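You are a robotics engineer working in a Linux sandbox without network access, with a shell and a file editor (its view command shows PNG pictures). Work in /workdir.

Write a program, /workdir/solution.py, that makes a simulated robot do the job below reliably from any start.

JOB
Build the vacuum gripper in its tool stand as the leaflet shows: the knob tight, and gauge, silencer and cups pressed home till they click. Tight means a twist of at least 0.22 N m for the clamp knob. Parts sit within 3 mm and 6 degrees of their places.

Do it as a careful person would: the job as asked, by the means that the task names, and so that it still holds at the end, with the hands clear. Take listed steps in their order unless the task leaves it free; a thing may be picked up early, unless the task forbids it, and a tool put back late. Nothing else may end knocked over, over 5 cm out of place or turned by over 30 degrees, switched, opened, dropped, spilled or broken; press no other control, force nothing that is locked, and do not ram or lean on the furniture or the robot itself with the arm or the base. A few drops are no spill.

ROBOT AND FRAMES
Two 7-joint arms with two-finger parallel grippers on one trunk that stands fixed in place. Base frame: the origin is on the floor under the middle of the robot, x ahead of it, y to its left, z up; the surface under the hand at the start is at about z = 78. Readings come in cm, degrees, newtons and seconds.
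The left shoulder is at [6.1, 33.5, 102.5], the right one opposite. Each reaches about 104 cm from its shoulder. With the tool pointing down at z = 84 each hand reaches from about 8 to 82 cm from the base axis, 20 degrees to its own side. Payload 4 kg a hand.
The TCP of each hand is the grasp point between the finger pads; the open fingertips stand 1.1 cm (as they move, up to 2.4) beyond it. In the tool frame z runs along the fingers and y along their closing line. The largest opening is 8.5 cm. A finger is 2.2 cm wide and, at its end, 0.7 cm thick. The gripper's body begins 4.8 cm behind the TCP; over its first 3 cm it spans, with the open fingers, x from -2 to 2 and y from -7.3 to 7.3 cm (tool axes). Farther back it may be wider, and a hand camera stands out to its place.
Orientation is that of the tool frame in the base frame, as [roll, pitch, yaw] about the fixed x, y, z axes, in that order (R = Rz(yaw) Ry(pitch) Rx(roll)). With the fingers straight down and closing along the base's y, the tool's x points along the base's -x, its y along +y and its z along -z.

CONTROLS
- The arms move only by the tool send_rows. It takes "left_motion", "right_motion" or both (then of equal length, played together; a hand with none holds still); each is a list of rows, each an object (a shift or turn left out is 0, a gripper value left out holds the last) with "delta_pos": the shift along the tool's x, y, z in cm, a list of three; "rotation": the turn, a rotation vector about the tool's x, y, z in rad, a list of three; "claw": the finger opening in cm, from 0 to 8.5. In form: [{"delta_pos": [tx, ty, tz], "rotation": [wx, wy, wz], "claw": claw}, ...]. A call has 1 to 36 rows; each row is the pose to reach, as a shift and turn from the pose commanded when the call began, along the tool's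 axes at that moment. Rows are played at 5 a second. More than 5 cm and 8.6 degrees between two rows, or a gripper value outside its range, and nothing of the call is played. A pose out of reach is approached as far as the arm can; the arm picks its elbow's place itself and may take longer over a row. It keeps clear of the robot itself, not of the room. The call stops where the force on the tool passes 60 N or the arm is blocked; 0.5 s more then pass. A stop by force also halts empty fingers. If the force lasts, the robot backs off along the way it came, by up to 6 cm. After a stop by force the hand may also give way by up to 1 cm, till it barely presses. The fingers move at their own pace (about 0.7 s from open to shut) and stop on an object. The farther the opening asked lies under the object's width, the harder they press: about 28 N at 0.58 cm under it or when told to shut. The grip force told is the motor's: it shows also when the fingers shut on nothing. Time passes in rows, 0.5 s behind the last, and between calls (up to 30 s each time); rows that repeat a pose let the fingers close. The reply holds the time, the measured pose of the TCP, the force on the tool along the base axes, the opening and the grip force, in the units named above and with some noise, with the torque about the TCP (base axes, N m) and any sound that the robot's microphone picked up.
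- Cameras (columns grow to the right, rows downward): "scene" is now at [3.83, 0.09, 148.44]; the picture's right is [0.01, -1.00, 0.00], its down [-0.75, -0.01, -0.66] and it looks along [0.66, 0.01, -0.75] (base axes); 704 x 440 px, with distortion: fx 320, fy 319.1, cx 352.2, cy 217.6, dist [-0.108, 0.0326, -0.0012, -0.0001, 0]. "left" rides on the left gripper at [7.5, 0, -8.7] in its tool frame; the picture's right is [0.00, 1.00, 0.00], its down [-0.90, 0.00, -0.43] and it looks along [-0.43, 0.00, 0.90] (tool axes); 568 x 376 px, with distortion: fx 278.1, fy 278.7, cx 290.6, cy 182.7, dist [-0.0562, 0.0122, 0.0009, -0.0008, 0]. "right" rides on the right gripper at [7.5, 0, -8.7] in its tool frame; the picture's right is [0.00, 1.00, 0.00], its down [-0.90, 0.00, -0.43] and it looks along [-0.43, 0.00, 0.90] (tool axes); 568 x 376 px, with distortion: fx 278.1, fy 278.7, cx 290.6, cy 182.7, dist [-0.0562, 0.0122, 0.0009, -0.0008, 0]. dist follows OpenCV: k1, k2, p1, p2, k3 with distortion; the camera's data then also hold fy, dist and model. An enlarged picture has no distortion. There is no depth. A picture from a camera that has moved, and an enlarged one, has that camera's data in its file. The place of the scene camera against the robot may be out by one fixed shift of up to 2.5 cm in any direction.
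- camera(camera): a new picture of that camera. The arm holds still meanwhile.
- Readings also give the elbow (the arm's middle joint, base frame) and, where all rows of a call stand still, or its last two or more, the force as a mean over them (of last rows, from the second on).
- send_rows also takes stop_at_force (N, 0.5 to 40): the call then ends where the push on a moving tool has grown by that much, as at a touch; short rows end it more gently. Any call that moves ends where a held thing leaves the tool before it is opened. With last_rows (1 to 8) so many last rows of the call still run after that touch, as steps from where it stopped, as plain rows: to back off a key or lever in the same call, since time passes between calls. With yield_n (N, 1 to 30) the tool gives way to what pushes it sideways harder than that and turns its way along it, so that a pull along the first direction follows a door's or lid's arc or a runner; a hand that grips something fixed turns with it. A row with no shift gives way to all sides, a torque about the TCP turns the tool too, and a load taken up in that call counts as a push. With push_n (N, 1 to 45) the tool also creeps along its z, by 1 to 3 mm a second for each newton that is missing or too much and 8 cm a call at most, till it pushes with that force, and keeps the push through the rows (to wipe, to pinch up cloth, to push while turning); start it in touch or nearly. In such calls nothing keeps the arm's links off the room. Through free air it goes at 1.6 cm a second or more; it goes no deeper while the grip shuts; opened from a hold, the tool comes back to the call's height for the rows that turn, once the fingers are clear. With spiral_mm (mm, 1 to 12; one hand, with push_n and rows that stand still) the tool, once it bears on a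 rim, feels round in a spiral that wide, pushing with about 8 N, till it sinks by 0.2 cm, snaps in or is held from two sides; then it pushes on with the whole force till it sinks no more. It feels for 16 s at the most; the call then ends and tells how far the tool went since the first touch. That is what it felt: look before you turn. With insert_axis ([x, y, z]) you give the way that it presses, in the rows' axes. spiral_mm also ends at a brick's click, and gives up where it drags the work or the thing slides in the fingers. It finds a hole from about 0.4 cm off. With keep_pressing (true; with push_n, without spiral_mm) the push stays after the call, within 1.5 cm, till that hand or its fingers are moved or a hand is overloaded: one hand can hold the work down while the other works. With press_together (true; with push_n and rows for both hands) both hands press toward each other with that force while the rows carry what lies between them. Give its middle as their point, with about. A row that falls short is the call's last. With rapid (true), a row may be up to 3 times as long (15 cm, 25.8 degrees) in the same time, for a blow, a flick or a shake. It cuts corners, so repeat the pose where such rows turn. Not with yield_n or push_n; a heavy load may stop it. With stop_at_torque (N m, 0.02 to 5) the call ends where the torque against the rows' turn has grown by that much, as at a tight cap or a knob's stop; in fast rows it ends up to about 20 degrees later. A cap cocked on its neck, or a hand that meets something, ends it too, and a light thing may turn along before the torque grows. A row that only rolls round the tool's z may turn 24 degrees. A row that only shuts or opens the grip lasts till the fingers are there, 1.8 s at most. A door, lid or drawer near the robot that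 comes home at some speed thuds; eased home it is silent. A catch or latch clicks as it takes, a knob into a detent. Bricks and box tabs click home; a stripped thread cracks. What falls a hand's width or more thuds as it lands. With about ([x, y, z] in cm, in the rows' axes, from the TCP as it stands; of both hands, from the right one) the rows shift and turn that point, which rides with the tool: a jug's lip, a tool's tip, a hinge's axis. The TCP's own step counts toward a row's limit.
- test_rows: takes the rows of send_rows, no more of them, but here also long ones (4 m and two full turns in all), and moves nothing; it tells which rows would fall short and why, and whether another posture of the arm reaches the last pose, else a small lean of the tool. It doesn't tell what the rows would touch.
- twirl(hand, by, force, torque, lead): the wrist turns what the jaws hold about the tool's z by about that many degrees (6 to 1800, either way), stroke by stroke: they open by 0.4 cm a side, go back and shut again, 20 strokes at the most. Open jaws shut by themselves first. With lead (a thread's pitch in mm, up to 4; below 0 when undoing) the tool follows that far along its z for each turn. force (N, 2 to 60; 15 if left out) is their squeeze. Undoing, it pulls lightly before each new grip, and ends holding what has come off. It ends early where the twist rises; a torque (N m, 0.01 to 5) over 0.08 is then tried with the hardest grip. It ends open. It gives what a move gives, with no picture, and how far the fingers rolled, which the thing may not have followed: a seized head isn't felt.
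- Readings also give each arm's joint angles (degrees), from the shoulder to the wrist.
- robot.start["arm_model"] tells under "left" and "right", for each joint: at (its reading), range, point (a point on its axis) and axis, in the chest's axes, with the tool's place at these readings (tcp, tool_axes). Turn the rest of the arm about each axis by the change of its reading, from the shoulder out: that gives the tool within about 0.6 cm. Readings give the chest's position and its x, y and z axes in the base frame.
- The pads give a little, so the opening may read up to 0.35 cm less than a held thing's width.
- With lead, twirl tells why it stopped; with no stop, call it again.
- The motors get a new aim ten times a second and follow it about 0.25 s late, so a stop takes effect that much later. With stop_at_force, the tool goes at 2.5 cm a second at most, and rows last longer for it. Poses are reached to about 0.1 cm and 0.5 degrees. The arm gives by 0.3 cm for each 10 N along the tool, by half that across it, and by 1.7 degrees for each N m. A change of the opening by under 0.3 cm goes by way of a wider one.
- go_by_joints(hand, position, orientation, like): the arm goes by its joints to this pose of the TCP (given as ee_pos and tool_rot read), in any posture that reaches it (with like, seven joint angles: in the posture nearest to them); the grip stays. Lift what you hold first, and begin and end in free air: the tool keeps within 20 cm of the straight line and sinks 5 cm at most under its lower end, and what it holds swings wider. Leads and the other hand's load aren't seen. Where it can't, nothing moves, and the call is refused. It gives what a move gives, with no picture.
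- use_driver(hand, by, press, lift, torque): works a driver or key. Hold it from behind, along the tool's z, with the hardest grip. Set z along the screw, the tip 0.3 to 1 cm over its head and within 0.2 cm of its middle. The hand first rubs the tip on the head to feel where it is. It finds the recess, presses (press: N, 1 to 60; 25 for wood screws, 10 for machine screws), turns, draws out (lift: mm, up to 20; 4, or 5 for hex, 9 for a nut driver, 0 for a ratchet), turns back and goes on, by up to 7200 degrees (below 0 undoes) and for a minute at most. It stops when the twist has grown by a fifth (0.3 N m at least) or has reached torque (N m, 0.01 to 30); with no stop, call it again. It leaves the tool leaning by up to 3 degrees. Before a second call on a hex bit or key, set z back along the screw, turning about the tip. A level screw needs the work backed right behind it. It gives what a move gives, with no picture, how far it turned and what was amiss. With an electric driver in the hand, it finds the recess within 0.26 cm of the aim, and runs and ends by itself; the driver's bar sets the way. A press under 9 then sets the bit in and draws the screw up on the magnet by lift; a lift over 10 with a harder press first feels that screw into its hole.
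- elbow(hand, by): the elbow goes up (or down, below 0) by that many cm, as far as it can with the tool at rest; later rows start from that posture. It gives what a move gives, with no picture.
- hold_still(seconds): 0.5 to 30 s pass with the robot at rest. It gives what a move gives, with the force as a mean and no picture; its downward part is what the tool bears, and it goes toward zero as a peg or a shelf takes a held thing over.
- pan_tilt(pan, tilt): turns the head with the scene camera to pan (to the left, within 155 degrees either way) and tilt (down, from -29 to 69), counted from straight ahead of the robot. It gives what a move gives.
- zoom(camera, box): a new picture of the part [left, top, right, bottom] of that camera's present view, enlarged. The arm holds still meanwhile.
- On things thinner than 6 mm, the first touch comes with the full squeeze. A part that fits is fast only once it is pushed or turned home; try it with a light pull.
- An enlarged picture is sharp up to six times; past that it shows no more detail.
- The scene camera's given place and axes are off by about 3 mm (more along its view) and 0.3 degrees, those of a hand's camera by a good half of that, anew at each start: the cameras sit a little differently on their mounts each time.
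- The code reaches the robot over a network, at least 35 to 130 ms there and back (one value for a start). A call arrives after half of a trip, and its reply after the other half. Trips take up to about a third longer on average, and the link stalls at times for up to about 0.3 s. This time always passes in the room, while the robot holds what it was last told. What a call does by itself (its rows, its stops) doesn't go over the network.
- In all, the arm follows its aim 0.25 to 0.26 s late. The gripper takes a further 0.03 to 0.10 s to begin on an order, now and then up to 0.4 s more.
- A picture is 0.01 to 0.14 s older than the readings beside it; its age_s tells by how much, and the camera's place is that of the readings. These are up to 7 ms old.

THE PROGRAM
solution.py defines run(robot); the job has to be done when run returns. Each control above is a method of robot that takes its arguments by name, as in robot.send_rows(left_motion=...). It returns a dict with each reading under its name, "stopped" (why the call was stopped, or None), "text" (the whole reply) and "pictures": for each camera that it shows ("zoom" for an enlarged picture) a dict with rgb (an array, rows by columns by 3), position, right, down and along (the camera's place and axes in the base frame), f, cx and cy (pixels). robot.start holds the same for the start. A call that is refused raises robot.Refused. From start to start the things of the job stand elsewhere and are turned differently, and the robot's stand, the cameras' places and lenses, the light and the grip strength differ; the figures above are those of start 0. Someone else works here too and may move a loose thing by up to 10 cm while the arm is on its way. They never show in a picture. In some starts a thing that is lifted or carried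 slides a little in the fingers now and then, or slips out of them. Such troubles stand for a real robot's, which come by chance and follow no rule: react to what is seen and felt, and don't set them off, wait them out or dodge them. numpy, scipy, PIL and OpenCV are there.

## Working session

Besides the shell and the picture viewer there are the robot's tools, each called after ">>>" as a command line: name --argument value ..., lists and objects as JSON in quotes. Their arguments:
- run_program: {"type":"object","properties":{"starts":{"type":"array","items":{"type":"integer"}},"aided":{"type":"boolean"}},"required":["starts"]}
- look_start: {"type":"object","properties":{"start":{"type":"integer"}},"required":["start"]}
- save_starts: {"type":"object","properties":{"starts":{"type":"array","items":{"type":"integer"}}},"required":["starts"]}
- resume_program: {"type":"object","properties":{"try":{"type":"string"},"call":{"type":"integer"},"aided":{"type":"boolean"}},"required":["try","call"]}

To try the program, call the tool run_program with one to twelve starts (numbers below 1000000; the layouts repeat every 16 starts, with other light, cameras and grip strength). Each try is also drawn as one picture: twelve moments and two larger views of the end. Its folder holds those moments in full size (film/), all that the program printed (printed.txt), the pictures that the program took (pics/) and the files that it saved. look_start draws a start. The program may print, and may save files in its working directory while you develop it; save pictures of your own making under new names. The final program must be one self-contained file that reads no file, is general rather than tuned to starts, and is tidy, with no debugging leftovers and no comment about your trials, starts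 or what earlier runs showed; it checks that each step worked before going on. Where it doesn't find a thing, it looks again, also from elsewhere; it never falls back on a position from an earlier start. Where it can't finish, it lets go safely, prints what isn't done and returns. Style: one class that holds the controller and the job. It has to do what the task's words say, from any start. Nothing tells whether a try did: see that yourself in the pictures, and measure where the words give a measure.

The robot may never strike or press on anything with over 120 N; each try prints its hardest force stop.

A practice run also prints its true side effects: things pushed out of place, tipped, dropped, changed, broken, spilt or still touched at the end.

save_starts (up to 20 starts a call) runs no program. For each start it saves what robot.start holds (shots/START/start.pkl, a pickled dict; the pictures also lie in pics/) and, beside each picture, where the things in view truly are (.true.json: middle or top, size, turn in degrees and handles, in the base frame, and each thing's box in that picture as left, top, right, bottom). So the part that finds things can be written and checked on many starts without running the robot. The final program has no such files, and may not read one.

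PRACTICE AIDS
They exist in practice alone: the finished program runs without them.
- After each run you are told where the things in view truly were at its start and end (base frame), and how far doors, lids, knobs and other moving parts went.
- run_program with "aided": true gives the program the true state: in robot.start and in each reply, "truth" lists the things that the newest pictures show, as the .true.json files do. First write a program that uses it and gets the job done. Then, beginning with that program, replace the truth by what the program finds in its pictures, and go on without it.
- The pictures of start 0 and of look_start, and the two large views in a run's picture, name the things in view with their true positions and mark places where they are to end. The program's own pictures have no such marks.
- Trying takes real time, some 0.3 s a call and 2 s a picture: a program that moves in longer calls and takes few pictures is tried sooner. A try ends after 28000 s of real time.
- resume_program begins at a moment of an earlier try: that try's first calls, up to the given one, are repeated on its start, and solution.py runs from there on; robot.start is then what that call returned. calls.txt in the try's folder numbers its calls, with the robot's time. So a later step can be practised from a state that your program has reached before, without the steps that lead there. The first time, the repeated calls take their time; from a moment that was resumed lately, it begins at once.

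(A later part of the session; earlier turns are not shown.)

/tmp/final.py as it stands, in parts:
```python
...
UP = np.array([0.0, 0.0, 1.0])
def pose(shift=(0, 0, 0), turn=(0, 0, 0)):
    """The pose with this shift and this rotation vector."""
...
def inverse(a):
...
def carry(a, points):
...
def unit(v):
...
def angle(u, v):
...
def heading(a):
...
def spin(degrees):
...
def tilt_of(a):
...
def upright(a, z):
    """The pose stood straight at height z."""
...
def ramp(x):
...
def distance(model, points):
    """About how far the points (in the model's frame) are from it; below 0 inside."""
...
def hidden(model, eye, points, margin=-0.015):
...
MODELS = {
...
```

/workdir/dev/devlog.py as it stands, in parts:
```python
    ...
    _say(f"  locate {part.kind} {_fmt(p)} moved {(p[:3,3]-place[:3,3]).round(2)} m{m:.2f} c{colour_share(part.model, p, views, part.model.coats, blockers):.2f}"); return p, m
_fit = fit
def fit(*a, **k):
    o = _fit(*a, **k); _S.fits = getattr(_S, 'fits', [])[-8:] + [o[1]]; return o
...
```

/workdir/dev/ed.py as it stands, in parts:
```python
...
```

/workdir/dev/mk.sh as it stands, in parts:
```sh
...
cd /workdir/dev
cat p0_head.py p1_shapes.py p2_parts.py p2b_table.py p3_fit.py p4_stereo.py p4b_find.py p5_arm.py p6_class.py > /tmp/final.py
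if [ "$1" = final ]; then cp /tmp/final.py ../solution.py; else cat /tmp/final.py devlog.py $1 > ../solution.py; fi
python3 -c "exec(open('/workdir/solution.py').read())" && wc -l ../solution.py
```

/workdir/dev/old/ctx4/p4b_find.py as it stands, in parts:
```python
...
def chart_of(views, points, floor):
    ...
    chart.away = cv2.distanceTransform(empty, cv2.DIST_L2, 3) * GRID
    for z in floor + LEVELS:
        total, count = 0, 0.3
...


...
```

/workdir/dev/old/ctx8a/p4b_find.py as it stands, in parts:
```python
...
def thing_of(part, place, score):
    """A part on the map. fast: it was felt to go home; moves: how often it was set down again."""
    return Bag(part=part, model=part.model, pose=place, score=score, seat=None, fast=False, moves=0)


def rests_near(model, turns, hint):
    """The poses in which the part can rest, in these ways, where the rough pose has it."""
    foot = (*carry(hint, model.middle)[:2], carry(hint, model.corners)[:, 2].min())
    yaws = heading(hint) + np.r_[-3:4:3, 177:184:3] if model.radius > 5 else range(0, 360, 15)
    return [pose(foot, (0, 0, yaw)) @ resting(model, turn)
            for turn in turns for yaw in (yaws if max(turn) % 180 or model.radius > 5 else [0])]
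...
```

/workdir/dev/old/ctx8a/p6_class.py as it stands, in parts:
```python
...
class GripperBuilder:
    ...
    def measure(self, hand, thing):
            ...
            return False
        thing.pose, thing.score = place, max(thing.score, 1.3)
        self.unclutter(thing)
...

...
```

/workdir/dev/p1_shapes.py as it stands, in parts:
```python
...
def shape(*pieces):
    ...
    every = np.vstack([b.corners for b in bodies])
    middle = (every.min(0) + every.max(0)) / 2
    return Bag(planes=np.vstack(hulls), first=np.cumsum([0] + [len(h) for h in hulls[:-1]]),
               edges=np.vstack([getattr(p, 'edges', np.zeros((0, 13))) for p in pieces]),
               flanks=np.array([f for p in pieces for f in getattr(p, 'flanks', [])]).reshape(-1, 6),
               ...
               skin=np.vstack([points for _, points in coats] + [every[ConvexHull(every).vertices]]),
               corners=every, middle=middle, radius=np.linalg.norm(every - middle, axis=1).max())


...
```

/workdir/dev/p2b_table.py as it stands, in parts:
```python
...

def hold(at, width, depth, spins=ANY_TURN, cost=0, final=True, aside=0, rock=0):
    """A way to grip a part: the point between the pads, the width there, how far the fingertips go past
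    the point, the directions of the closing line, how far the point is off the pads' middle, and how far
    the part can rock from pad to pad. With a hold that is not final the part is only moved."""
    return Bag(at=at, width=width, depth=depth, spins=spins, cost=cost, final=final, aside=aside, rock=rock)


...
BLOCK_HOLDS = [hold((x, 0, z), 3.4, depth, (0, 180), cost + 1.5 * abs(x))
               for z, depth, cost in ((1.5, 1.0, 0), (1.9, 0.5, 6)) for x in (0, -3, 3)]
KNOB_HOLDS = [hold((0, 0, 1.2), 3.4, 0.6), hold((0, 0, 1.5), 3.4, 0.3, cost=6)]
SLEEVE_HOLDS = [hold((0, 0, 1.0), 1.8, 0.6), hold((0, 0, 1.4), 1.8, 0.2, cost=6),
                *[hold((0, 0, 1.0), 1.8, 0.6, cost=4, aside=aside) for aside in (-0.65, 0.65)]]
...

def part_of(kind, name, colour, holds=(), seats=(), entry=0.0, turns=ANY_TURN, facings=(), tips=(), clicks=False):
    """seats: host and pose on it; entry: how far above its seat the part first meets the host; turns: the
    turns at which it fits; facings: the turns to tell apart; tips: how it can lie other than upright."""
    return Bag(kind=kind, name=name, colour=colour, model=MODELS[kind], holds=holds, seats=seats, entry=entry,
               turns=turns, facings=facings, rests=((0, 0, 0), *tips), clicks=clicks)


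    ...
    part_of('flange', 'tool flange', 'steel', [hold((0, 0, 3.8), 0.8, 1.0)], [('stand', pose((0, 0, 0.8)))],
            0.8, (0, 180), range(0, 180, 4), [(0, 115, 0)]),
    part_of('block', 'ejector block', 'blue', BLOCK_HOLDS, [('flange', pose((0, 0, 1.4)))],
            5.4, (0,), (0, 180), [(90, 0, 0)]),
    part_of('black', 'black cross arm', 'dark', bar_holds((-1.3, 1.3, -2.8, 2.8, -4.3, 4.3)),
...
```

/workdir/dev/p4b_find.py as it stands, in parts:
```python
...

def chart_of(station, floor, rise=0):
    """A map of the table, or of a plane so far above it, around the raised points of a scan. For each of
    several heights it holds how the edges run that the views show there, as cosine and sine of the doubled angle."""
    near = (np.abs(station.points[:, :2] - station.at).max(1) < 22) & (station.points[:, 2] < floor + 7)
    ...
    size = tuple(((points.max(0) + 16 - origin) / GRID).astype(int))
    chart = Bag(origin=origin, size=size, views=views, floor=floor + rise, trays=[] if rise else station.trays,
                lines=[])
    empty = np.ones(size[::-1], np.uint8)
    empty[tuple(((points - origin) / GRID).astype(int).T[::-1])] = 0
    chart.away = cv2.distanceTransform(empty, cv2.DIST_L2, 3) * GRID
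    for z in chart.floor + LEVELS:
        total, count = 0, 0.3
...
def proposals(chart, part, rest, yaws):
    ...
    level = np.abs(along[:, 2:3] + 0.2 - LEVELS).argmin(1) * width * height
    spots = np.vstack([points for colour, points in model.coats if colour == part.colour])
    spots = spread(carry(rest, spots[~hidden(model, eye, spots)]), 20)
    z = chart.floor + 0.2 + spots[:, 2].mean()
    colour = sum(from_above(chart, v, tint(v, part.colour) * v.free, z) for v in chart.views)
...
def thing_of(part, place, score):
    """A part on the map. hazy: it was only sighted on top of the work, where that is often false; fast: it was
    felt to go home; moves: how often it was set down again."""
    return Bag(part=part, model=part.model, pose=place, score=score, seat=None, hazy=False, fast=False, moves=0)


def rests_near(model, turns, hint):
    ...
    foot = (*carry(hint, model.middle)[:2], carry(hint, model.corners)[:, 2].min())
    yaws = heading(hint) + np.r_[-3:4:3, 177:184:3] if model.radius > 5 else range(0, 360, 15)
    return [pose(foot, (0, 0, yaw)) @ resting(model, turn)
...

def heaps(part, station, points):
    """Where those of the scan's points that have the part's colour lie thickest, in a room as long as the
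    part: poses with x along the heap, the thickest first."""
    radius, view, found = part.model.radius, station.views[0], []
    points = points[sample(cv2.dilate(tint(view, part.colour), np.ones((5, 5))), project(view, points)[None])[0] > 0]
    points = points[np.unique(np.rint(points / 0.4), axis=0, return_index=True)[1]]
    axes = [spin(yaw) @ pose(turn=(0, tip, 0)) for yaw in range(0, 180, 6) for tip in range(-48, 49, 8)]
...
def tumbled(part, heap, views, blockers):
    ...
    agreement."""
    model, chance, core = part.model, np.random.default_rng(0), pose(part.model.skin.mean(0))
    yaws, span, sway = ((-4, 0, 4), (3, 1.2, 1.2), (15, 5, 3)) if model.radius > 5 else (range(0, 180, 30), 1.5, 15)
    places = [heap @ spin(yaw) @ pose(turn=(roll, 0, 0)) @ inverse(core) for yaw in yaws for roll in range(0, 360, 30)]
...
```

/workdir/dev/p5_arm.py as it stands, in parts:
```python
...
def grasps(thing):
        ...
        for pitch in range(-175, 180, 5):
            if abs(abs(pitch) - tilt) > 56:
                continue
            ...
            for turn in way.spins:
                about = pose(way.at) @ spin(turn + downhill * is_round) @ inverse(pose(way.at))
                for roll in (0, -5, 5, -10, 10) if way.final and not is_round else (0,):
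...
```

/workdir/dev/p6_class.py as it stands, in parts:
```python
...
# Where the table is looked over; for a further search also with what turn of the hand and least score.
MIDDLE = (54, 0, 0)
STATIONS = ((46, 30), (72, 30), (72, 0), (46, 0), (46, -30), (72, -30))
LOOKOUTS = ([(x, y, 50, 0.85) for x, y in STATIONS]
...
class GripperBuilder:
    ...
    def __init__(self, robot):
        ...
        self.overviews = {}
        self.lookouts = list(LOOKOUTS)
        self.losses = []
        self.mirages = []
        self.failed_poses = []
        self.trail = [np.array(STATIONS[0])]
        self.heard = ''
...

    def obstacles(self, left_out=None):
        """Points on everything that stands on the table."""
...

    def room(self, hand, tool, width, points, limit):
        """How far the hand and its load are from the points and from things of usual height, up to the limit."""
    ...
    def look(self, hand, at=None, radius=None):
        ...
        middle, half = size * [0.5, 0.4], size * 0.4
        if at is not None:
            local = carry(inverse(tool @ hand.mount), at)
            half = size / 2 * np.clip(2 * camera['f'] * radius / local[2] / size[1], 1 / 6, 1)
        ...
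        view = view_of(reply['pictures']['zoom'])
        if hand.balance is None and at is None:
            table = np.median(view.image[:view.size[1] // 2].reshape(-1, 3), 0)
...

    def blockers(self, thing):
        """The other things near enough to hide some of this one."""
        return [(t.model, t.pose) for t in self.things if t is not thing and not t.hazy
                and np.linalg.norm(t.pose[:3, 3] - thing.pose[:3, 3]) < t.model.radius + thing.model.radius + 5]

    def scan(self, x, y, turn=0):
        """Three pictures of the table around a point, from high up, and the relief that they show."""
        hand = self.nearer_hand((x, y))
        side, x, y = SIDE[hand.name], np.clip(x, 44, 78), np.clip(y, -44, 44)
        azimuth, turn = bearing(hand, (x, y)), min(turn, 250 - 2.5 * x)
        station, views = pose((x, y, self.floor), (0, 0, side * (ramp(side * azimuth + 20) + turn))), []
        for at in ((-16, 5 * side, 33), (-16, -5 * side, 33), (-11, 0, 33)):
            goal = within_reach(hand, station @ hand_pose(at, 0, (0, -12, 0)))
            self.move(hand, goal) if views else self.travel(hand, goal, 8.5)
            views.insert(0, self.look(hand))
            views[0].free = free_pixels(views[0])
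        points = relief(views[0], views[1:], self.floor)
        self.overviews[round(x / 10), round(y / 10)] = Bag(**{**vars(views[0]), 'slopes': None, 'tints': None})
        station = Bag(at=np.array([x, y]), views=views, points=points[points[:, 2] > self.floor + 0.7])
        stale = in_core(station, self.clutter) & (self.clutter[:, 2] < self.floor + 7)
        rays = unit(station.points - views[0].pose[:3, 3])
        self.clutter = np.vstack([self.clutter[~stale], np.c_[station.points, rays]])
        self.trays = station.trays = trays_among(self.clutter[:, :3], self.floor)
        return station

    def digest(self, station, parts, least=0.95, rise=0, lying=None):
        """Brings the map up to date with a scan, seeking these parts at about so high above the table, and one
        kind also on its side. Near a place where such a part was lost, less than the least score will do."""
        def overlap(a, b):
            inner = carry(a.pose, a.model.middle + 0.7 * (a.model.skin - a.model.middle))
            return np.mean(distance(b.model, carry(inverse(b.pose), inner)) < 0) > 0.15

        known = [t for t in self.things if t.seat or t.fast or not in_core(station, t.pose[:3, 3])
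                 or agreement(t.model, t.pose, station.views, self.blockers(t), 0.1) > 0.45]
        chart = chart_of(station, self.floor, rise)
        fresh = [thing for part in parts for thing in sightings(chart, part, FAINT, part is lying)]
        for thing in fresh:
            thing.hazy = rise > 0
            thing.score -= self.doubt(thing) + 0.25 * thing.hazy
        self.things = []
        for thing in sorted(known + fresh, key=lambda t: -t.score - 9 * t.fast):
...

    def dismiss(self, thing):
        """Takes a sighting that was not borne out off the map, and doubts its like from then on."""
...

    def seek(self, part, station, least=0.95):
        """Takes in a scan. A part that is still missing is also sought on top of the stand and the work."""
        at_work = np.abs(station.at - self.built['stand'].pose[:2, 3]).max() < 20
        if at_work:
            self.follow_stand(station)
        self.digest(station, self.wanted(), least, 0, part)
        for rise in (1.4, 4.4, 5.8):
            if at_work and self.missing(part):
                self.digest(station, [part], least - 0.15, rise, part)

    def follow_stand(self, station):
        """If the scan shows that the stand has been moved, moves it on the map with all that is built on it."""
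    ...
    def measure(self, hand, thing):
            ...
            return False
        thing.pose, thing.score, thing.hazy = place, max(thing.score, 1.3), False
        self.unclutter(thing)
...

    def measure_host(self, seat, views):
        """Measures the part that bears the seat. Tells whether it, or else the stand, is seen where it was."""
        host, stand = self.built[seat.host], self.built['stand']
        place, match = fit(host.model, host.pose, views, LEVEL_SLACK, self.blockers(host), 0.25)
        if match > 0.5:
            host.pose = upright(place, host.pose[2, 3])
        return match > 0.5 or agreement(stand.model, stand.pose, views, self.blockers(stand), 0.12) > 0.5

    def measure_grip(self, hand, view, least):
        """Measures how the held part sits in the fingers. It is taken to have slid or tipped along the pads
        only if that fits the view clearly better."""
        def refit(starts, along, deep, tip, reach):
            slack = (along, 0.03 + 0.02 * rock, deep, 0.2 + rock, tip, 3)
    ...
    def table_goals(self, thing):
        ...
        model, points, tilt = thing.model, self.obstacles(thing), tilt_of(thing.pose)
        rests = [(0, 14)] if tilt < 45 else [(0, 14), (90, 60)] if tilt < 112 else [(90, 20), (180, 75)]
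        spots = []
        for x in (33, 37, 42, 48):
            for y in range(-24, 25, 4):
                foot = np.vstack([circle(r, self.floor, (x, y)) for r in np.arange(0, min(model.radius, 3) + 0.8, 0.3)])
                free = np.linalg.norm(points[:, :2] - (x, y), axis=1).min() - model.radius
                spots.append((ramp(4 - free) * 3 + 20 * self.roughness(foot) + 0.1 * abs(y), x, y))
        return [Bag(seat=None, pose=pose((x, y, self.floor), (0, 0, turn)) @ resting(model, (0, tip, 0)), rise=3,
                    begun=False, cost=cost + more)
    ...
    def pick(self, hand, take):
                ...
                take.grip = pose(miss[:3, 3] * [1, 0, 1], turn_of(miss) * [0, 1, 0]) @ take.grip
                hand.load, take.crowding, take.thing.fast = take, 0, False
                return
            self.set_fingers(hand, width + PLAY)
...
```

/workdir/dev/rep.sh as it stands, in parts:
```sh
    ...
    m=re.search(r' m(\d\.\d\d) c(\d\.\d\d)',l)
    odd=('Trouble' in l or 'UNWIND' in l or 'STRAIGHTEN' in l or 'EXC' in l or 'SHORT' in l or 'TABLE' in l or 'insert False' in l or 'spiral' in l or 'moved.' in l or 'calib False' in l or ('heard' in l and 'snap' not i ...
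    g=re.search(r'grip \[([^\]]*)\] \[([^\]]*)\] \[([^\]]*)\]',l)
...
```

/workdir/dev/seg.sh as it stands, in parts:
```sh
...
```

```bash
cd /workdir/dev; grep -l "hold(-\?7.2" ../runs/0[12]*/dev.txt | head; python - <<'E'
from ed import *
f='p4b_find.py'
sub(f,'''def heaps(part, station, points):
    """Where those of the scan's points that have the part's colour lie thickest, in a room as long as the
    part: poses with x along the heap, the thickest first."""
    radius, view, found = part.model.radius, station.views[0], []
    points = points[sample(cv2.dilate(tint(view, part.colour), np.ones((5, 5))), project(view, points)[None])[0] > 0]
''','''def heaps(part, view, points):
    """Where those of the view's points that have the part's colour lie thick in a room as long as the part:
    poses with x along the heap."""
    radius, (x, y), found = part.model.radius, np.rint(project(view, points)).astype(int).T, []
    points = points[cv2.dilate(tint(view, part.colour), np.ones((5, 5)))[y, x] > 0]
''')
sub(f,"    model, chance, core = part.model, np.random.default_rng(0), pose(part.model.skin.mean(0))\n","    model, chance, core = part.model, np.random.default_rng(0), pose(part.spots.mean(0))\n")
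sub(f,'''    spots = np.vstack([points for colour, points in model.coats if colour == part.colour])
    spots = spread(carry(rest, spots[~hidden(model, eye, spots)]), 20)
''','''    spots = spread(carry(rest, part.spots[~hidden(model, eye, part.spots)]), 20)
''')
sub(f,'''def chart_of(station, floor, rise=0):
    """A map of the table, or of a plane so far above it, around the raised points of a scan. For each of
    several heights it holds how the edges run that the views show there, as cosine and sine of the doubled angle."""''','''def chart_of(station, floor):
    """A map of the table around the raised points of a scan. For each of several heights it holds how the
    edges run that the views show there, as cosine and sine of the doubled angle."""''')
sub(f,'''    chart = Bag(origin=origin, size=size, views=views, floor=floor + rise, trays=[] if rise else station.trays,
                lines=[])
''','''    chart = Bag(origin=origin, size=size, views=views, floor=floor, trays=station.trays, lines=[])
''')
sub(f,"for z in chart.floor + LEVELS:","for z in floor + LEVELS:")
sub(f,'''    """A part on the map. hazy: it was only sighted on top of the work, where that is often false; fast: it was
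    felt to go home; moves: how often it was set down again."""
    return Bag(part=part, model=part.model, pose=place, score=score, seat=None, hazy=False, fast=False, moves=0)
''','''    """A part on the map. fast: it was felt to go home; moves: how often it was set down again."""
    return Bag(part=part, model=part.model, pose=place, score=score, seat=None, fast=False, moves=0)


def overlap(a, b):
    """Whether the first thing is in good part inside of the second."""
    inner = carry(a.pose, a.model.middle + 0.7 * (a.model.skin - a.model.middle))
    return np.mean(distance(b.model, carry(inverse(b.pose), inner)) < 0) > 0.15
''')
f='p2b_table.py'
sub(f,'''def hold(at, width, depth, spins=ANY_TURN, cost=0, final=True, aside=0, rock=0):
    """A way to grip a part: the point between the pads, the width there, how far the fingertips go past
    the point, the directions of the closing line, how far the point is off the pads' middle, and how far
    the part can rock from pad to pad. With a hold that is not final the part is only moved."""
    return Bag(at=at, width=width, depth=depth, spins=spins, cost=cost, final=final, aside=aside, rock=rock)
''','''def hold(at, width, depth, spins=ANY_TURN, cost=0, final=True, aside=0, rock=0, roll=0):
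    """A way to grip a part: the point between the pads, the width there, how far the fingertips go past
    the point, the directions of the closing line, how far the point is off the pads' middle, how far the
    part can rock from pad to pad, and how far the hand is rolled from its top to its side. With a hold that
    is not final the part is only moved."""
    return Bag(at=at, width=width, depth=depth, spins=spins, cost=cost, final=final, aside=aside, rock=rock, roll=roll)
''')
sub(f,'''               for z, depth, cost in ((1.5, 1.0, 0), (1.9, 0.5, 6)) for x in (0, -3, 3)]
''','''               for z, depth, cost in ((1.5, 1.0, 0), (1.9, 0.5, 6)) for x in (0, -3, 3)]
BLOCK_HOLDS += [hold((x, y, 1.2), 2.4, 0.7, (0, 180), 6, final=False, roll=-90 * y) for x in (-3, 3) for y in (-1, 1)]
''')
sub(f,'''def part_of(kind, name, colour, holds=(), seats=(), entry=0.0, turns=ANY_TURN, facings=(), tips=(), clicks=False):
    """seats: host and pose on it; entry: how far above its seat the part first meets the host; turns: the
    turns at which it fits; facings: the turns to tell apart; tips: how it can lie other than upright."""
    return Bag(kind=kind, name=name, colour=colour, model=MODELS[kind], holds=holds, seats=seats, entry=entry,
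               turns=turns, facings=facings, rests=((0, 0, 0), *tips), clicks=clicks)
''','''def part_of(kind, name, colour, holds=(), seats=(), entry=0.0, turns=ANY_TURN, facings=(), tips=(), rights=0,
            clicks=False):
    """seats: host and pose on it; entry: how far above its seat the part first meets the host; turns: the
    turns at which it fits; facings: the turns to tell apart; tips: how it can lie other than upright;
    rights: a tilt from which it falls back onto its foot."""
    spots = np.vstack([points for coat, points in MODELS[kind].coats if coat == colour])
    return Bag(kind=kind, name=name, colour=colour, model=MODELS[kind], spots=spots, holds=holds, seats=seats,
               entry=entry, turns=turns, facings=facings, rests=((0, 0, 0), *tips), rights=rights, clicks=clicks)
''')
sub(f,"[(0, 115, 0)]),","[(0, 115, 0)], rights=20),")
sub(f,"(0, 180), [(90, 0, 0)]),","(0, 180), [(90, 0, 0)], rights=42),")
f='p5_arm.py'
sub(f,"if abs(abs(pitch) - tilt) > 56:","if abs(abs(pitch) - abs(tilt - abs(way.roll))) > 56:")
sub(f,"about = pose(way.at) @ spin(turn + downhill * is_round) @ inverse(pose(way.at))","about = pose(way.at, (way.roll, 0, 0)) @ spin(turn + downhill * is_round) @ inverse(pose(way.at))")
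f='p6_class.py'
sub(f,"        self.mirages = []\n","        self.mirages = []\n        self.rummaged = []\n")
cut(f,'    def obstacles(self','    def room(','''    def off_rims(self, points):
        """These points, but for those on the trays' rims."""
        for tray in self.trays:
            points = points[(np.abs(off_rim(tray, points)) > 0.7) | (points[:, 2] > self.floor + 2.2)]
        return points

    def obstacles(self, left_out=None):
        """Points on everything that stands on the table."""
        skins = [carry(t.pose, t.model.skin) for t in self.things if t is not left_out]
        return np.vstack([self.off_rims(self.clutter[:, :3])] + [rim_of(tray) for tray in self.trays] + skins)

''')
sub(f,"        if at is not None:\n            local","        if radius:\n            local")
sub(f,"if hand.balance is None and at is None:","if hand.balance is None and not radius:")
cut(f,'    def blockers(self','    def dismiss(','''    def blockers(self, thing):
        """The other things near enough to hide some of this one."""
        return [(t.model, t.pose) for t in self.things if t is not thing
                and np.linalg.norm(t.pose[:3, 3] - thing.pose[:3, 3]) < t.model.radius + thing.model.radius + 5]

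    def views_over(self, at, turn, radius=None):
        """Three pictures from high above a point: of a ball around it, or of the table."""
        hand, (x, y) = self.nearer_hand(at), np.clip(at[:2], *SCAN_RANGE)
        side, turn, views = SIDE[hand.name], min(turn, 250 - 2.5 * x), []
        centre = pose((x, y, self.floor), (0, 0, side * (ramp(side * bearing(hand, (x, y)) + 20) + turn)))
        for offset in ((-16, 5 * side, 33), (-16, -5 * side, 33), (-11, 0, 33)):
            goal = within_reach(hand, centre @ hand_pose(offset, 0, (0, -12, 0)))
            self.move(hand, goal) if views else self.travel(hand, goal, 8.5)
            views.insert(0, self.look(hand, at, radius))
        return views

    def scan(self, x, y, turn=0):
        """Pictures of the table around a point, and the relief that they show."""
        views = self.views_over((x, y), turn)
        for view in views:
            view.free = free_pixels(view)
        points, at = relief(views[0], views[1:], self.floor), np.clip((x, y), *SCAN_RANGE)
        self.overviews[tuple(np.rint(at / 10))] = Bag(**{**vars(views[0]), 'slopes': None, 'tints': None})
        station = Bag(at=at, turn=turn, views=views, points=points[points[:, 2] > self.floor + 0.7])
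        stale = in_core(station, self.clutter) & (self.clutter[:, 2] < self.floor + 7)
        rays = unit(station.points - views[0].pose[:3, 3])
        self.clutter = np.vstack([self.clutter[~stale], np.c_[station.points, rays]])
        self.trays = station.trays = trays_among(self.clutter[:, :3], self.floor)
        return station

    def digest(self, station, parts, least=0.95, lying=None):
        """Seeks these parts in a scan, one kind also on its side."""
        chart = chart_of(station, self.floor)
        self.remap(station, [thing for part in parts for thing in sightings(chart, part, FAINT, part is lying)], least)

    def remap(self, station, fresh, least):
        """Brings the map up to date with a scan and the things freshly sighted in it. Near a place where such
        a part was lost, less than the least score will do."""
        known = [t for t in self.things if t.seat or t.fast or not in_core(station, t.pose[:3, 3])
                 or agreement(t.model, t.pose, station.views, self.blockers(t), 0.1) > 0.45]
        for thing in fresh:
            thing.score -= self.doubt(thing)
        self.things = []
        for thing in sorted(known + fresh, key=lambda t: -t.score - 9 * t.fast):
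            if any(thing is t for t in fresh):
                alike = [(t.model, t.pose) for t in self.things if t.part.colour == thing.part.colour and t.part.seats]
                likely = any(part is thing.part and np.linalg.norm(at - thing.pose[:2, 3]) < 15
                             for part, at in self.losses)
                if (thing.score < (FAINT if likely else least)
                        or colour_share(thing.model, thing.pose, station.views, thing.model.coats, alike, 5) < 0.2):
                    continue
            if thing.seat or not any(overlap(thing, t) or overlap(t, thing) for t in self.things):
                self.things.append(thing)
                self.unclutter(thing)

    def rummage(self, part, station):
        """Looks closely at the nearest heaps in a scan that nothing on the map explains, at each one twice at
        the most. The part may have fallen there in any way."""
        points = self.off_rims(station.points)
        points = points[(points[:, 2] < self.floor + 9) & (np.linalg.norm(points[:, :2] - station.at, axis=1) < 22)]
        for thing in self.things:
            if thing.score > SURE:
                points = points[distance(thing.model, carry(inverse(thing.pose), points)) > 0.45]
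        found = [heap for heap in heaps(part, station.views[0], points)
                 if sum(np.linalg.norm(at - heap[:3, 3]) < 2.5 for at in self.rummaged) < 2]
        for heap in sorted(found, key=lambda heap: np.linalg.norm(heap[:2, 3] - station.at))[:3]:
            if self.missing(part):
                self.rummaged.append(heap[:3, 3])
                views = self.views_over(heap[:3, 3], station.turn, part.model.radius + 2.5)
                sure = [(t.model, t.pose) for t in self.things if t.score > SURE]
                place, match = tumbled(part, heap, views, sure)
                if match > 0.65:
                    self.remap(station, [thing_of(part, place, 0.8 + match)], SURE)

''')
sub(f,"MIDDLE = (54, 0, 0)\n","MIDDLE, SCAN_RANGE = (54, 0, 0), ((44, -44), (78, 44))\n")
cut(f,'    def seek(self','    def follow_stand(','''    def seek(self, part, station, least=0.95):
        """Takes in a scan. A part that is still missing is sought more closely."""
        if np.abs(station.at - self.built['stand'].pose[:2, 3]).max() < 20:
            self.follow_stand(station)
        self.digest(station, self.wanted(), least, part)
        if self.missing(part):
            self.rummage(part, station)

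''')
sub(f,"thing.pose, thing.score, thing.hazy = place, max(thing.score, 1.3), False","thing.pose, thing.score = place, max(thing.score, 1.3)")
sub(f,"            self.lookouts = list(LOOKOUTS)\n            for _","            self.lookouts, self.rummaged = list(LOOKOUTS), []\n            for _")
sub(f,"                hand.load, take.crowding, take.thing.fast = take, 0, False\n","                hand.load, take.crowding, take.thing.fast, self.rummaged = take, 0, False, []\n")
sub(f,'''        rests = [(0, 14)] if tilt < 45 else [(0, 14), (90, 60)] if tilt < 112 else [(90, 20), (180, 75)]
        spots = []
''','''        rests = [(0, 14)] if tilt < 45 else [(0, 14), (90, 60)] if tilt < 112 else [(90, 20), (180, 75)]
        if 0 < thing.part.rights < tilt:
            rests.append((thing.part.rights, 16))
        axis, spots = unit(np.cross(thing.pose[2, :3] - (1e-6, 0, 0), UP)), []
''')
sub(f,"resting(model, (0, tip, 0)), rise=3,","resting(model, tip * axis), rise=3,")
E
./mk.sh; awk 'length>120' p*.py; grep -n "hazy\|rise" p6_class.py | head -30
```

```text
../runs/020_start132/dev.txt
1916 ../solution.py
157:        for rise, pull in ((0, 0), (2, 0), (4, 0), (7, 0), (4, 14), (8, 14), (12, 0), (12, 20), (18, 25)):
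158:            up, level, down = self.route(hand, goal, max(hand.aim[2, 3], goal[2, 3]) + rise, pull)
183:            rise = ramp(self.floor + height - hand.aim[2, 3])
184:            self.move(hand, within_reach(hand, shifted(hand.aim, (-back, 0, rise))), 3)
348:            for rise in (1.0, 0.002) if hand is hands[0] else (0.002,):
349:                place, mount = fit_mount(stand.model, upright(stand.pose, self.floor), views, rise)
354:                if rise == 1.0:
499:                goals.append(Bag(seat=seat, turn=spin(turn), pose=place, rise=part.entry + 1.5, begun=begun,
516:        return [Bag(seat=None, pose=pose((x, y, self.floor), (0, 0, turn)) @ resting(model, tip * axis), rise=3,
565:        costs = costs[:, None] + strain(hand, puts, goals[0].rise) + self.distrust(puts) + [g.cost for g in goals]
639:            self.travel(hand, shifted(goal.pose @ inverse(load.grip), goal.rise * UP))
641:            view = self.look(hand, middle - goal.rise / 2 * UP, max(load.thing.model.radius + 1, 5))
685:        """Turns the knob down its stud till the twist rises."""
```

```bash
cd /workdir/dev; for d in ../runs/02[89]_*; do echo == $d; grep -A3 STRAIGHTEN $d/dev.txt | grep -v "^--" | cut -c1-150; done | head -70; grep "hold(-\?7.2" ../runs/020_start132/dev.txt | cut -c1-200
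```

```text
== ../runs/028_start172
== ../runs/028_start184
[401 1125s]   STRAIGHTEN black -1.1 F [0.5 0.  2.1] [-1.1 -0.3  2.3] went [ 0.08 -0.04 -0.05]
[406 1129s]   locate sleeve [56.51 -5.19 83.97] y55.5 t0.0 moved [ 0.   -0.04  0.01] m0.94 c0.62
[406 1129s]   host black [-0.02  0.01  0.  ] [0.  0.  0.3] 0.9
[406 1129s]   seat error [-0.02  0.01  0.01] y-15.2 t0.0
[442 1222s]   STRAIGHTEN orange -0.9 F [-0.4 -1.5  6.2] [-1.3  0.1  4.1] went [0.01 0.08 0.05]
[447 1227s]   locate sleeve [65.77 -0.73 84.08] y-4.5 t0.0 moved [0.08 0.04 0.11] m0.94 c0.29
[447 1227s]   host orange [-0.04  0.03  0.  ] [0.  0.  0.2] 0.94
[447 1227s]   seat error [-0.03 -0.07  0.11] y-165.2 t0.0
== ../runs/028_start190
[301 752s]   STRAIGHTEN black 1.2 F [ 0.2 -0.4  1.2] [-0.8  0.7  1.4] went [0.17 0.   0.  ]
[306 756s]   locate sleeve [58.96 18.01 84.11] y75.9 t0.0 moved [ 0.06 -0.03  0.13] m0.90 c0.57
[306 756s]   host black [-0.05 -0.    0.  ] [0.  0.  0.2] 0.72
[306 756s]   seat error [ 0.02 -0.07  0.13] y-15.1 t0.0
[427 972s]   STRAIGHTEN black 1.2 F [ 0.7 -0.2  0.8] [-2.3 -0.5  2.4] went [0.15 0.07 0.01]
[432 976s]   locate cup [58.89 18.06 85.86] y-44.2 t0.0 moved [0.   0.03 0.08] m0.91 c0.97
[432 976s]   host black [0.03 0.04 0.  ] [ 0.   0.  -0.3] 0.96
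[432 976s]   seat error [ 0.   -0.    0.08] y-134.7 t0.0
== ../runs/028_start192
[372 911s]   STRAIGHTEN orange -1.2 F [-0.4 -0.6  1.6] [-1.7  0.1  0.9] went [ 0.14 -0.1   0.02]
[377 916s]   locate sleeve [55.84 -9.48 84.02] y5.5 t0.0 moved [-0.05  0.02  0.03] m0.90 c0.37
[377 916s]   host orange [-0.02 -0.01  0.  ] [ 0.   0.  -0.9] 0.96
[377 916s]   seat error [-0.   -0.06  0.03] y-44.1 t0.0
[393 960s]   STRAIGHTEN orange -0.9 F [1.  0.8 7.7] [ 0.9 -0.4  5.1] went [-0.05  0.01  0.02]
[398 965s]   locate sleeve [65.14  1.53 84.04] y125.5 t0.0 moved [ 0.13 -0.08  0.05] m0.89 c0.30
[398 965s]   host orange [-0.01 -0.05  0.  ] [ 0.   0.  -0.4] 0.91
[398 965s]   seat error [ 0.02 -0.06  0.05] y75.4 t0.0
[475 1124s]   STRAIGHTEN orange -1.2 F [-0.1 -0.9  1.2] [ 1.2 -0.7  3.6] went [-0.08  0.03  0.02]
[480 1128s]   locate cup [65.17  1.51 85.93] y-69.5 t0.0 moved [ 0.16 -0.05  0.14] m0.90 c0.96
[480 1128s]   host orange [ 0.02 -0.04  0.  ] [ 0.  0. -1.] 0.96
[480 1128s]   seat error [0.04 0.   0.14] y-119.0 t0.0
== ../runs/029_start178
[390 844s]   STRAIGHTEN black 0.9 F [ 0.4 -0.6  1.5] [-0.1 -2.4  1.6] went [0.08 0.08 0.04]
[395 848s]   locate cup [61.29 13.11 85.91] y-15.1 t0.1 moved [0.   0.   0.13] m0.91 c0.98
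[395 848s]   host black [-0.01  0.02  0.  ] [0.  0.  0.4] 0.89
[395 848s]   seat error [0.01 0.04 0.13] y29.6 t0.1
== ../runs/029_start179
[136 244s]   STRAIGHTEN own-block 1.0 F [ 0.2  0.9 -1.9] [ 0.2  0.  -3.2] went [0.   0.   0.02]
[141 248s]   locate block [64.47 -2.76 80.26] y-99.1 t0.0 moved [0.06 0.02 0.08] m0.98 c0.76
[141 248s]   host flange [-0.01  0.    0.  ] [ 0.  0. -0.] 0.96
[141 248s]   seat error [-0.01  0.05  0.08] y-0.8 t0.0
== ../runs/029_start185
[373 886s]   STRAIGHTEN orange 2.6 F [-1.5 -1.5  7.8] [0.8 0.9 3.7] went [-0.17  0.21  0.02]
[378 890s]   locate sleeve [64.75  4.65 84.01] y13.0 t0.0 moved [ 0.25 -0.21  0.04] m0.91 c0.27
[378 890s]   host orange [0. 0. 0.] [ 0.  0. -0.] 0.33
[378 890s]   seat error [-0.04  0.32  0.04] y150.1 t0.0
[435 1066s]   STRAIGHTEN orange 1.6 F [0.3 0.  5.6] [-1.5 -0.1  2.6] went [ 0.1  -0.1   0.03]
[440 1071s]   locate sleeve [75.07 14.68 84.01] y-62.1 t0.0 moved [0.02 0.05 0.04] m0.89 c0.40
[440 1071s]   host orange [-0.   -0.05  0.  ] [0.  0.  0.1] 0.95
[440 1071s]   seat error [-0.05  0.04  0.04] y74.9 t0.0
== ../runs/029_start189
[138 249s]   STRAIGHTEN own-block 1.2 F [-1.1  0.7 -2. ] [-0.3  0.5 -0.6] went [ 0.04  0.01 -0.01]
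[143 253s]   locate block [61.85  5.99 80.31] y-91.8 t0.0 moved [ 0.08 -0.04  0.13] m0.96 c0.81
[143 253s]   host flange [-0.01  0.02  0.  ] [ 0.  0. -0.] 0.82
[143 253s]   seat error [0.04 0.07 0.13] y-1.1 t0.0
[398 926s]   STRAIGHTEN orange -1.0 F [-0.6 -2.1  1.4] [-0.8 -0.3  0.4] went [ 0.04 -0.02  0.  ]
[403 931s]   locate cup [56.43  1.27 85.86] y28.2 t0.0 moved [-0.05  0.09  0.08] m0.91 c0.97
[403 931s]   host orange [0.05 0.04 0.  ] [ 0.   0.  -0.5] 0.94
[403 931s]   seat error [-0.03  0.    0.08] y-14.5 t0.0
[459 1022s]   STRAIGHTEN orange -0.9 F [-0.1 -0.6  7.2] [ 1.9 -1.2  3.3] went [-0.06  0.06  0.02]
[464 1027s]   locate cup [66.98 11.01 85.88] y-1.8 t0.0 moved [-0.01 -0.01  0.1 ] m0.93 c0.98
[464 1027s]   host orange [-0.01  0.02  0.  ] [ 0.   0.  -0.2] 0.96
[464 1027s]   seat error [-0.    0.01  0.1 ] y-44.8 t0.0
[166 365s] plan orange right c34.0 hold(-7.2, 0, 3.0) take [63.4  9.4 82.7] y-52 lean[ 0. -0.] -> TABLE [35.7  7.1 82.4] y-170 lean[0. 0.] (6.6s)
[171 379s] plan orange right c34.1 hold(-7.2, 0, 3.0) take [63.5  9.5 82.7] y-52 lean[ 0. -0.] -> TABLE [26.2 -2.5 82.4] y-70 lean[0. 0.] (6.6s)
```

```bash
cd /workdir/dev; ./seg.sh 029_start185 335 445 170 | grep -v "^.*plan" | head -60; ./seg.sh 020_start132 160 205 170
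```

```text
[342 823s]   locate silencer [32.9  -0.06 78.03] y160.9 t0.0 moved [-0.03 -0.03  0.09] m0.85 c0.98
[350 842s]   grip [0.05 0.01 0.01] [ 0. -0.  0.] [0.75 0.76 0.39] w 1.74 28.6
[350 842s]   host block [0.02 0.   0.  ] [ 0.   0.  -0.1] 0.9
[352 843s] heard snap
[352 845s]   insert True err [ 0.09 -0.01  0.15] F [-0.1  0.2  1.4] calls 2
[357 849s]   locate silencer [69.93 15.33 81.75] y-76.5 t0.0 moved [ 0.03 -0.    0.17] m0.78 c0.94
[357 849s]   host block [-0.02  0.02  0.  ] [ 0.   0.  -0.1] 0.95
[357 849s]   seat error [ 0.02 -0.05  0.17] y-165.0 t0.0
[357 849s] The silencer is in its place.
[362 864s]   locate sleeve [55.54 22.27 78.  ] y0.0 t0.0 moved [-0.03 -0.02  0.08] m0.96 c0.97
[370 880s]   grip [-0.01  0.01 -0.  ] [ 0.  0. -0.] [0.91] w 1.77 28.8
[370 880s]   host orange [ 0.02 -0.04  0.  ] [0.  0.  0.8] 0.92
[372 884s]   insert True err [-0.03 -0.17 -0.08] F [-1.5 -1.5  7.8] calls 2
[373 886s]   STRAIGHTEN orange 2.6 F [-1.5 -1.5  7.8] [0.8 0.9 3.7] went [-0.17  0.21  0.02]
[378 890s]   locate sleeve [64.75  4.65 84.01] y13.0 t0.0 moved [ 0.25 -0.21  0.04] m0.91 c0.27
[378 890s]   host orange [0. 0. 0.] [ 0.  0. -0.] 0.33
[378 890s]   seat error [-0.04  0.32  0.04] y150.1 t0.0
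[378 890s] Trouble: the spacer sleeve is not seen in its place.
[399 956s] recovered sleeve [65.  5.] t0 1.00; cup [60.  7.] t0 1.78; sleeve [ 71. -22.] t0 1.76; sleeve [61. -8.] t0 1.73; cup [53. 14.] t0 1.69; sleeve [80.  6.] t0 1.6
[404 992s]   locate sleeve [60.96 -7.63 78.47] y0.2 t0.0 moved [-0.06  0.02  0.08] m0.98 c0.56
[412 1011s]   grip [-0.04  0.01 -0.01] [ 0. -0. -0.] [0.95] w 1.8 28.8
[412 1011s]   host black [0.   0.09 0.  ] [0.  0.  0.8] 0.82
[414 1016s]   insert True err [0.01 0.02 0.  ] F [0. 0. 1.] calls 2
[419 1020s]   locate sleeve [64.84 14.93 84.03] y148.7 t0.0 moved [0.03 0.01 0.06] m0.90 c0.43
[419 1020s]   host black [ 0.02 -0.    0.  ] [0. 0. 0.] 0.81
[419 1020s]   seat error [-0.03 -0.03  0.06] y15.0 t0.0
[419 1020s] The spacer sleeve is in its place.
[424 1044s]   locate sleeve [79.79  6.12 77.96] y0.0 t0.0 moved [-0.07  0.06 -0.08] m0.88 c0.90
[432 1060s]   grip [-0.01  0.01 -0.01] [0.  0.  0.1] [0.88] w 1.79 28.8
[432 1060s]   host orange [0.04 0.02 0.  ] [0.  0.  1.6] 0.95
[434 1064s]   insert True err [ 0.16 -0.04 -0.13] F [0.3 0.  5.6] calls 2
[435 1066s]   STRAIGHTEN orange 1.6 F [0.3 0.  5.6] [-1.5 -0.1  2.6] went [ 0.1  -0.1   0.03]
[440 1071s]   locate sleeve [75.07 14.68 84.01] y-62.1 t0.0 moved [0.02 0.05 0.04] m0.89 c0.40
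[440 1071s]   host orange [-0.   -0.05  0.  ] [0.  0.  0.1] 0.95
[440 1071s]   seat error [-0.05  0.04  0.04] y74.9 t0.0
[440 1071s] The spacer sleeve is in its place.
[445 1089s]   locate sleeve [64.52  4.85 83.91] y-137.1 t0.0 moved [ 0.01 -0.01 -0.06] m0.97 c0.29
[445 1089s]   host orange [-0.01  0.01  0.  ] [0.  0.  0.1] 0.94
[445 1089s]   seat error [-0.02  0.01 -0.06] y-0.2 t0.0
[445 1089s] The spacer sleeve is in its place.
[161 360s]   insert True err [0.08 0.06 0.01] F [-0.8 -0.7  0. ] calls 2
[166 365s]   locate black [66.67 -3.02 82.52] y53.7 t0.0 moved [ 0.07  0.06 -0.05] m0.81 c0.75
[166 365s]   host block [0.01 0.02 0.  ] [ 0.  0. -0.] 0.97
[166 365s]   seat error [ 0.07 -0.02 -0.05] y0.2 t0.0
[166 365s] The black cross arm is in its place.
[166 365s] plan orange right c34.0 hold(-7.2, 0, 3.0) take [63.4  9.4 82.7] y-52 lean[ 0. -0.] -> TABLE [35.7  7.1 82.4] y-170 lean[0. 0.] (6.6s)
[171 379s]   locate orange [69.19 13.88 78.25] y37.7 t0.0 moved [ 0.06  0.03 -0.03] m0.90 c0.83
[171 379s] plan orange right c34.1 hold(-7.2, 0, 3.0) take [63.5  9.5 82.7] y-52 lean[ 0. -0.] -> TABLE [26.2 -2.5 82.4] y-70 lean[0. 0.] (6.6s)
[179 403s]   grip [-0.05  0.    0.02] [ 0.   0.1 -0.4] [0.88] w 0.85 30.6
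[182 409s] plan orange right c3.9 hold(4.3, 0, 0.9) take [37.1  1.5 80.5] y-160 lean[ 0. -0.] -> seat [63.2 -0.5 85.2] y-36 lean[0. 0.] (0.4s)
[187 416s]   locate orange [33.03 -0.   77.98] y19.8 t0.0 moved [-0.01  0.03  0.1 ] m0.91 c0.84
[187 416s] plan orange right c3.6 hold(4.3, 0, 0.9) take [37.1  1.5 80.6] y-160 lean[-0.  0.] -> seat [63.2 -0.5 85.2] y-36 lean[0. 0.] (0.4s)
[188 416s] elbow {'hand': 'right', 'by': 25} ->  {}
[196 435s]   grip [-0.04  0.03  0.08] [0.  0.5 0. ] [0.76 0.85 0.85] w 2.21 30.3
[196 435s]   host black [ 0.03 -0.09  0.  ] [0.  0.  0.2] 0.88
[198 440s]   insert True err [-0.02  0.07  0.27] F [-0.4 -1.4 -1.6] calls 2
[203 445s]   locate orange [66.67 -3.01 82.6 ] y142.8 t0.2 moved [-0.09  0.05  0.03] m0.86 c0.81
[203 445s]   host black [0.01 0.07 0.  ] [ 0.   0.  -0.3] 0.86
[203 445s]   seat error [0.03 0.03 0.03] y-0.8 t0.2
[203 445s] The orange cross arm is in its place.
[203 445s] plan knob right c4.0 hold(0, 0, 1.2) take [ 58.4 -13.7  81. ] y-75 lean[-0. -0.] -> seat [66.6 -3.  86.9] y-96 lean[0. 0.] (0.8s)
```

```bash
cd /workdir/dev; python - <<'E'
from ed import *
import re
f='p6_class.py'
cut(f,'    def measure_host(','    def measure_grip(','''    def measure_host(self, seat, views):
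        """Measures the part that bears the seat, which may have turned within its play. Tells whether it, or
        else the stand, is seen where it was."""
        host, stand = self.built[seat.host], self.built['stand']
        for turn in (0, -2.5, 2.5, -5, 5):
            place, match = fit(host.model, host.pose @ spin(turn), views, LEVEL_SLACK, self.blockers(host), 0.25)
            if match > 0.5 + 0.04 * abs(turn):
                host.pose = upright(place, host.pose[2, 3])
                return True
        return agreement(stand.model, stand.pose, views, self.blockers(stand), 0.12) > 0.5

''')
sub(f,'''        """Seeks these parts in a scan, one kind also on its side."""''','''        """Seeks these parts in a scan, one small kind also on its side."""''')
sub(f,"self.digest(station, self.wanted(), least, part)","self.digest(station, self.wanted(), least, None if part.model.long else part)")
sub('p1_shapes.py',"    middle = (every.min(0) + every.max(0)) / 2\n","    middle = (every.min(0) + every.max(0)) / 2\n    radius = np.linalg.norm(every - middle, axis=1).max()\n")
sub('p1_shapes.py',"radius=np.linalg.norm(every - middle, axis=1).max())","radius=radius, long=radius > 5)")
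s=open('p4b_find.py').read().replace('model.radius > 5','model.long'); open('p4b_find.py','w').write(s)
f='devlog.py'
sub(f,"_fit = fit\n","""_tum = tumbled
def tumbled(part, heap, views, blockers):
    t = time.process_time(); p, m = _tum(part, heap, views, blockers)
    _say(f"  RUMMAGE {part.kind} heap {heap[:3,3].round(1)} -> {_fmt(p)} match {m:.2f} ({time.process_time()-t:.0f}s)"); return p, m
_fit = fit
""")
sub('rep.sh',"odd=('Trouble' in l or","odd=('Trouble' in l or 'RUMMAGE' in l or")
E
./mk.sh; grep -n "radius > " p*.py; cat > t54.py <<'E'
import os; os.environ['OMP_NUM_THREADS']='1'
from t27 import *
run='029_start179'
r=RV(g,run); S=pickle.load(open('cache/state179.pk','rb')); P=PARTS
b=GripperBuilder(Replay(run)); b.floor=r.floor; b.clutter=S['clutter']; b.things=[thing_of(P[k],p,s) for k,p,s in S['things']]
for t,s in zip(b.things,S['seated']):
    if s:
        t.seat=True; b.built[t.part.kind]=t
        for q in b.seats:
            if q.part is t.part: q.thing=t
base=list(b.things); ims=[]; b.roughness=lambda p:0
old=g['tumbled']
def tum(*a):
    t=time.time(); o=old(*a); print('  heap',a[1][:3,3],heading(a[1]),'->',o[0][:3,3],heading(o[0]),tilt_of(o[0]),o[1],time.time()-t); ims.append(overlay(g,a[0].model,o[0],a[2][0])); return o
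g['tumbled']=tum
for calls,at in (((160,158,156),(63.6,-1.7)),((174,172,170),(65.5,7)),((167,165,163),(68.3,26.5))):
    b.things=list(base); b.rummaged=[]
    vs=[r.view(n) for n in calls]; s=station(g,b,vs,*at); s.turn=0; b.views_over=lambda *a: vs
    b.seek(P['black'],s); print([(t.pose[:3,3],tilt_of(t.pose),t.score) for t in b.loose(P['black'])])
    if b.loose(P['black']):
        for h in b.hands: h.parked=True
        o=b.plan(b.loose(P['black']),b.hands); print('plan',o.hand.name,o.cost,o.take.hold.at,hand_terms(o.take.tool),bool(o.goal.seat),hand_terms(o.goal.pose@inverse(o.take.grip)))
sheet(ims,'/tmp/s.png',3,500)
E
python t54.py
```

```text
1924 ../solution.py
p1_shapes.py:100:               corners=every, middle=middle, radius=radius, long=radius > 5)
p6_class.py:458:        pitch, sides = 3 if model.radius > 4 else 0.02, (0, -1.5 * rock, 1.5 * rock) if rock else (0,)
  heap [59.3  4.6 82.1] 138.0 -> [60.7  3.8 81.3] 137.99037482535985 23.375104644659 0.7645109425458622 36.11192297935486
[(array([60.7,  3.8, 81.3]), 23.375104644659, np.float64(1.564510942545862))]
plan right 9.676858483325601 (1.3, 0, 0.9) [ 58.9   4.6  83.5 -38.8   2.4 -15.3   0. ] True [ 63.9  -1.9  85.3 -54.1   8.1   5.9   0. ]
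  heap [59.3  5.  82. ] 132.0 -> [60.8  3.7 81.1] 137.30002188996576 24.049774067477127 0.7719751189949837 36.92595100402832
[(array([60.8,  3.7, 81.1]), 24.049774067477127, np.float64(1.5719751189949838))]
plan right 9.749582422368118 (1.3, 0, 0.9) [ 59.    4.6  83.3 -39.6   0.9 -15.7   0. ] True [ 63.9  -1.9  85.3 -54.1   8.1   5.9   0. ]
  heap [71.4 19.6 79.2] 90.0 -> [71.6 24.3 77.7] 90.05806127675149 58.63859294963916 0.35670981241293204 39.695539474487305
  heap [56.2  8.6 79.8] 144.0 -> [60.7  3.7 81. ] 137.89485980024742 23.671222912744383 0.75950470491156 45.337801933288574
[(array([60.7,  3.7, 81. ]), 23.671222912744383, np.float64(1.55950470491156))]
plan right 9.72499546394011 (1.3, 0, 0.9) [ 58.9   4.6  83.2 -38.9   2.1 -15.5   0. ] True [ 65.1  -3.6  85.3 125.9  -8.1  -5.9   0. ]
```

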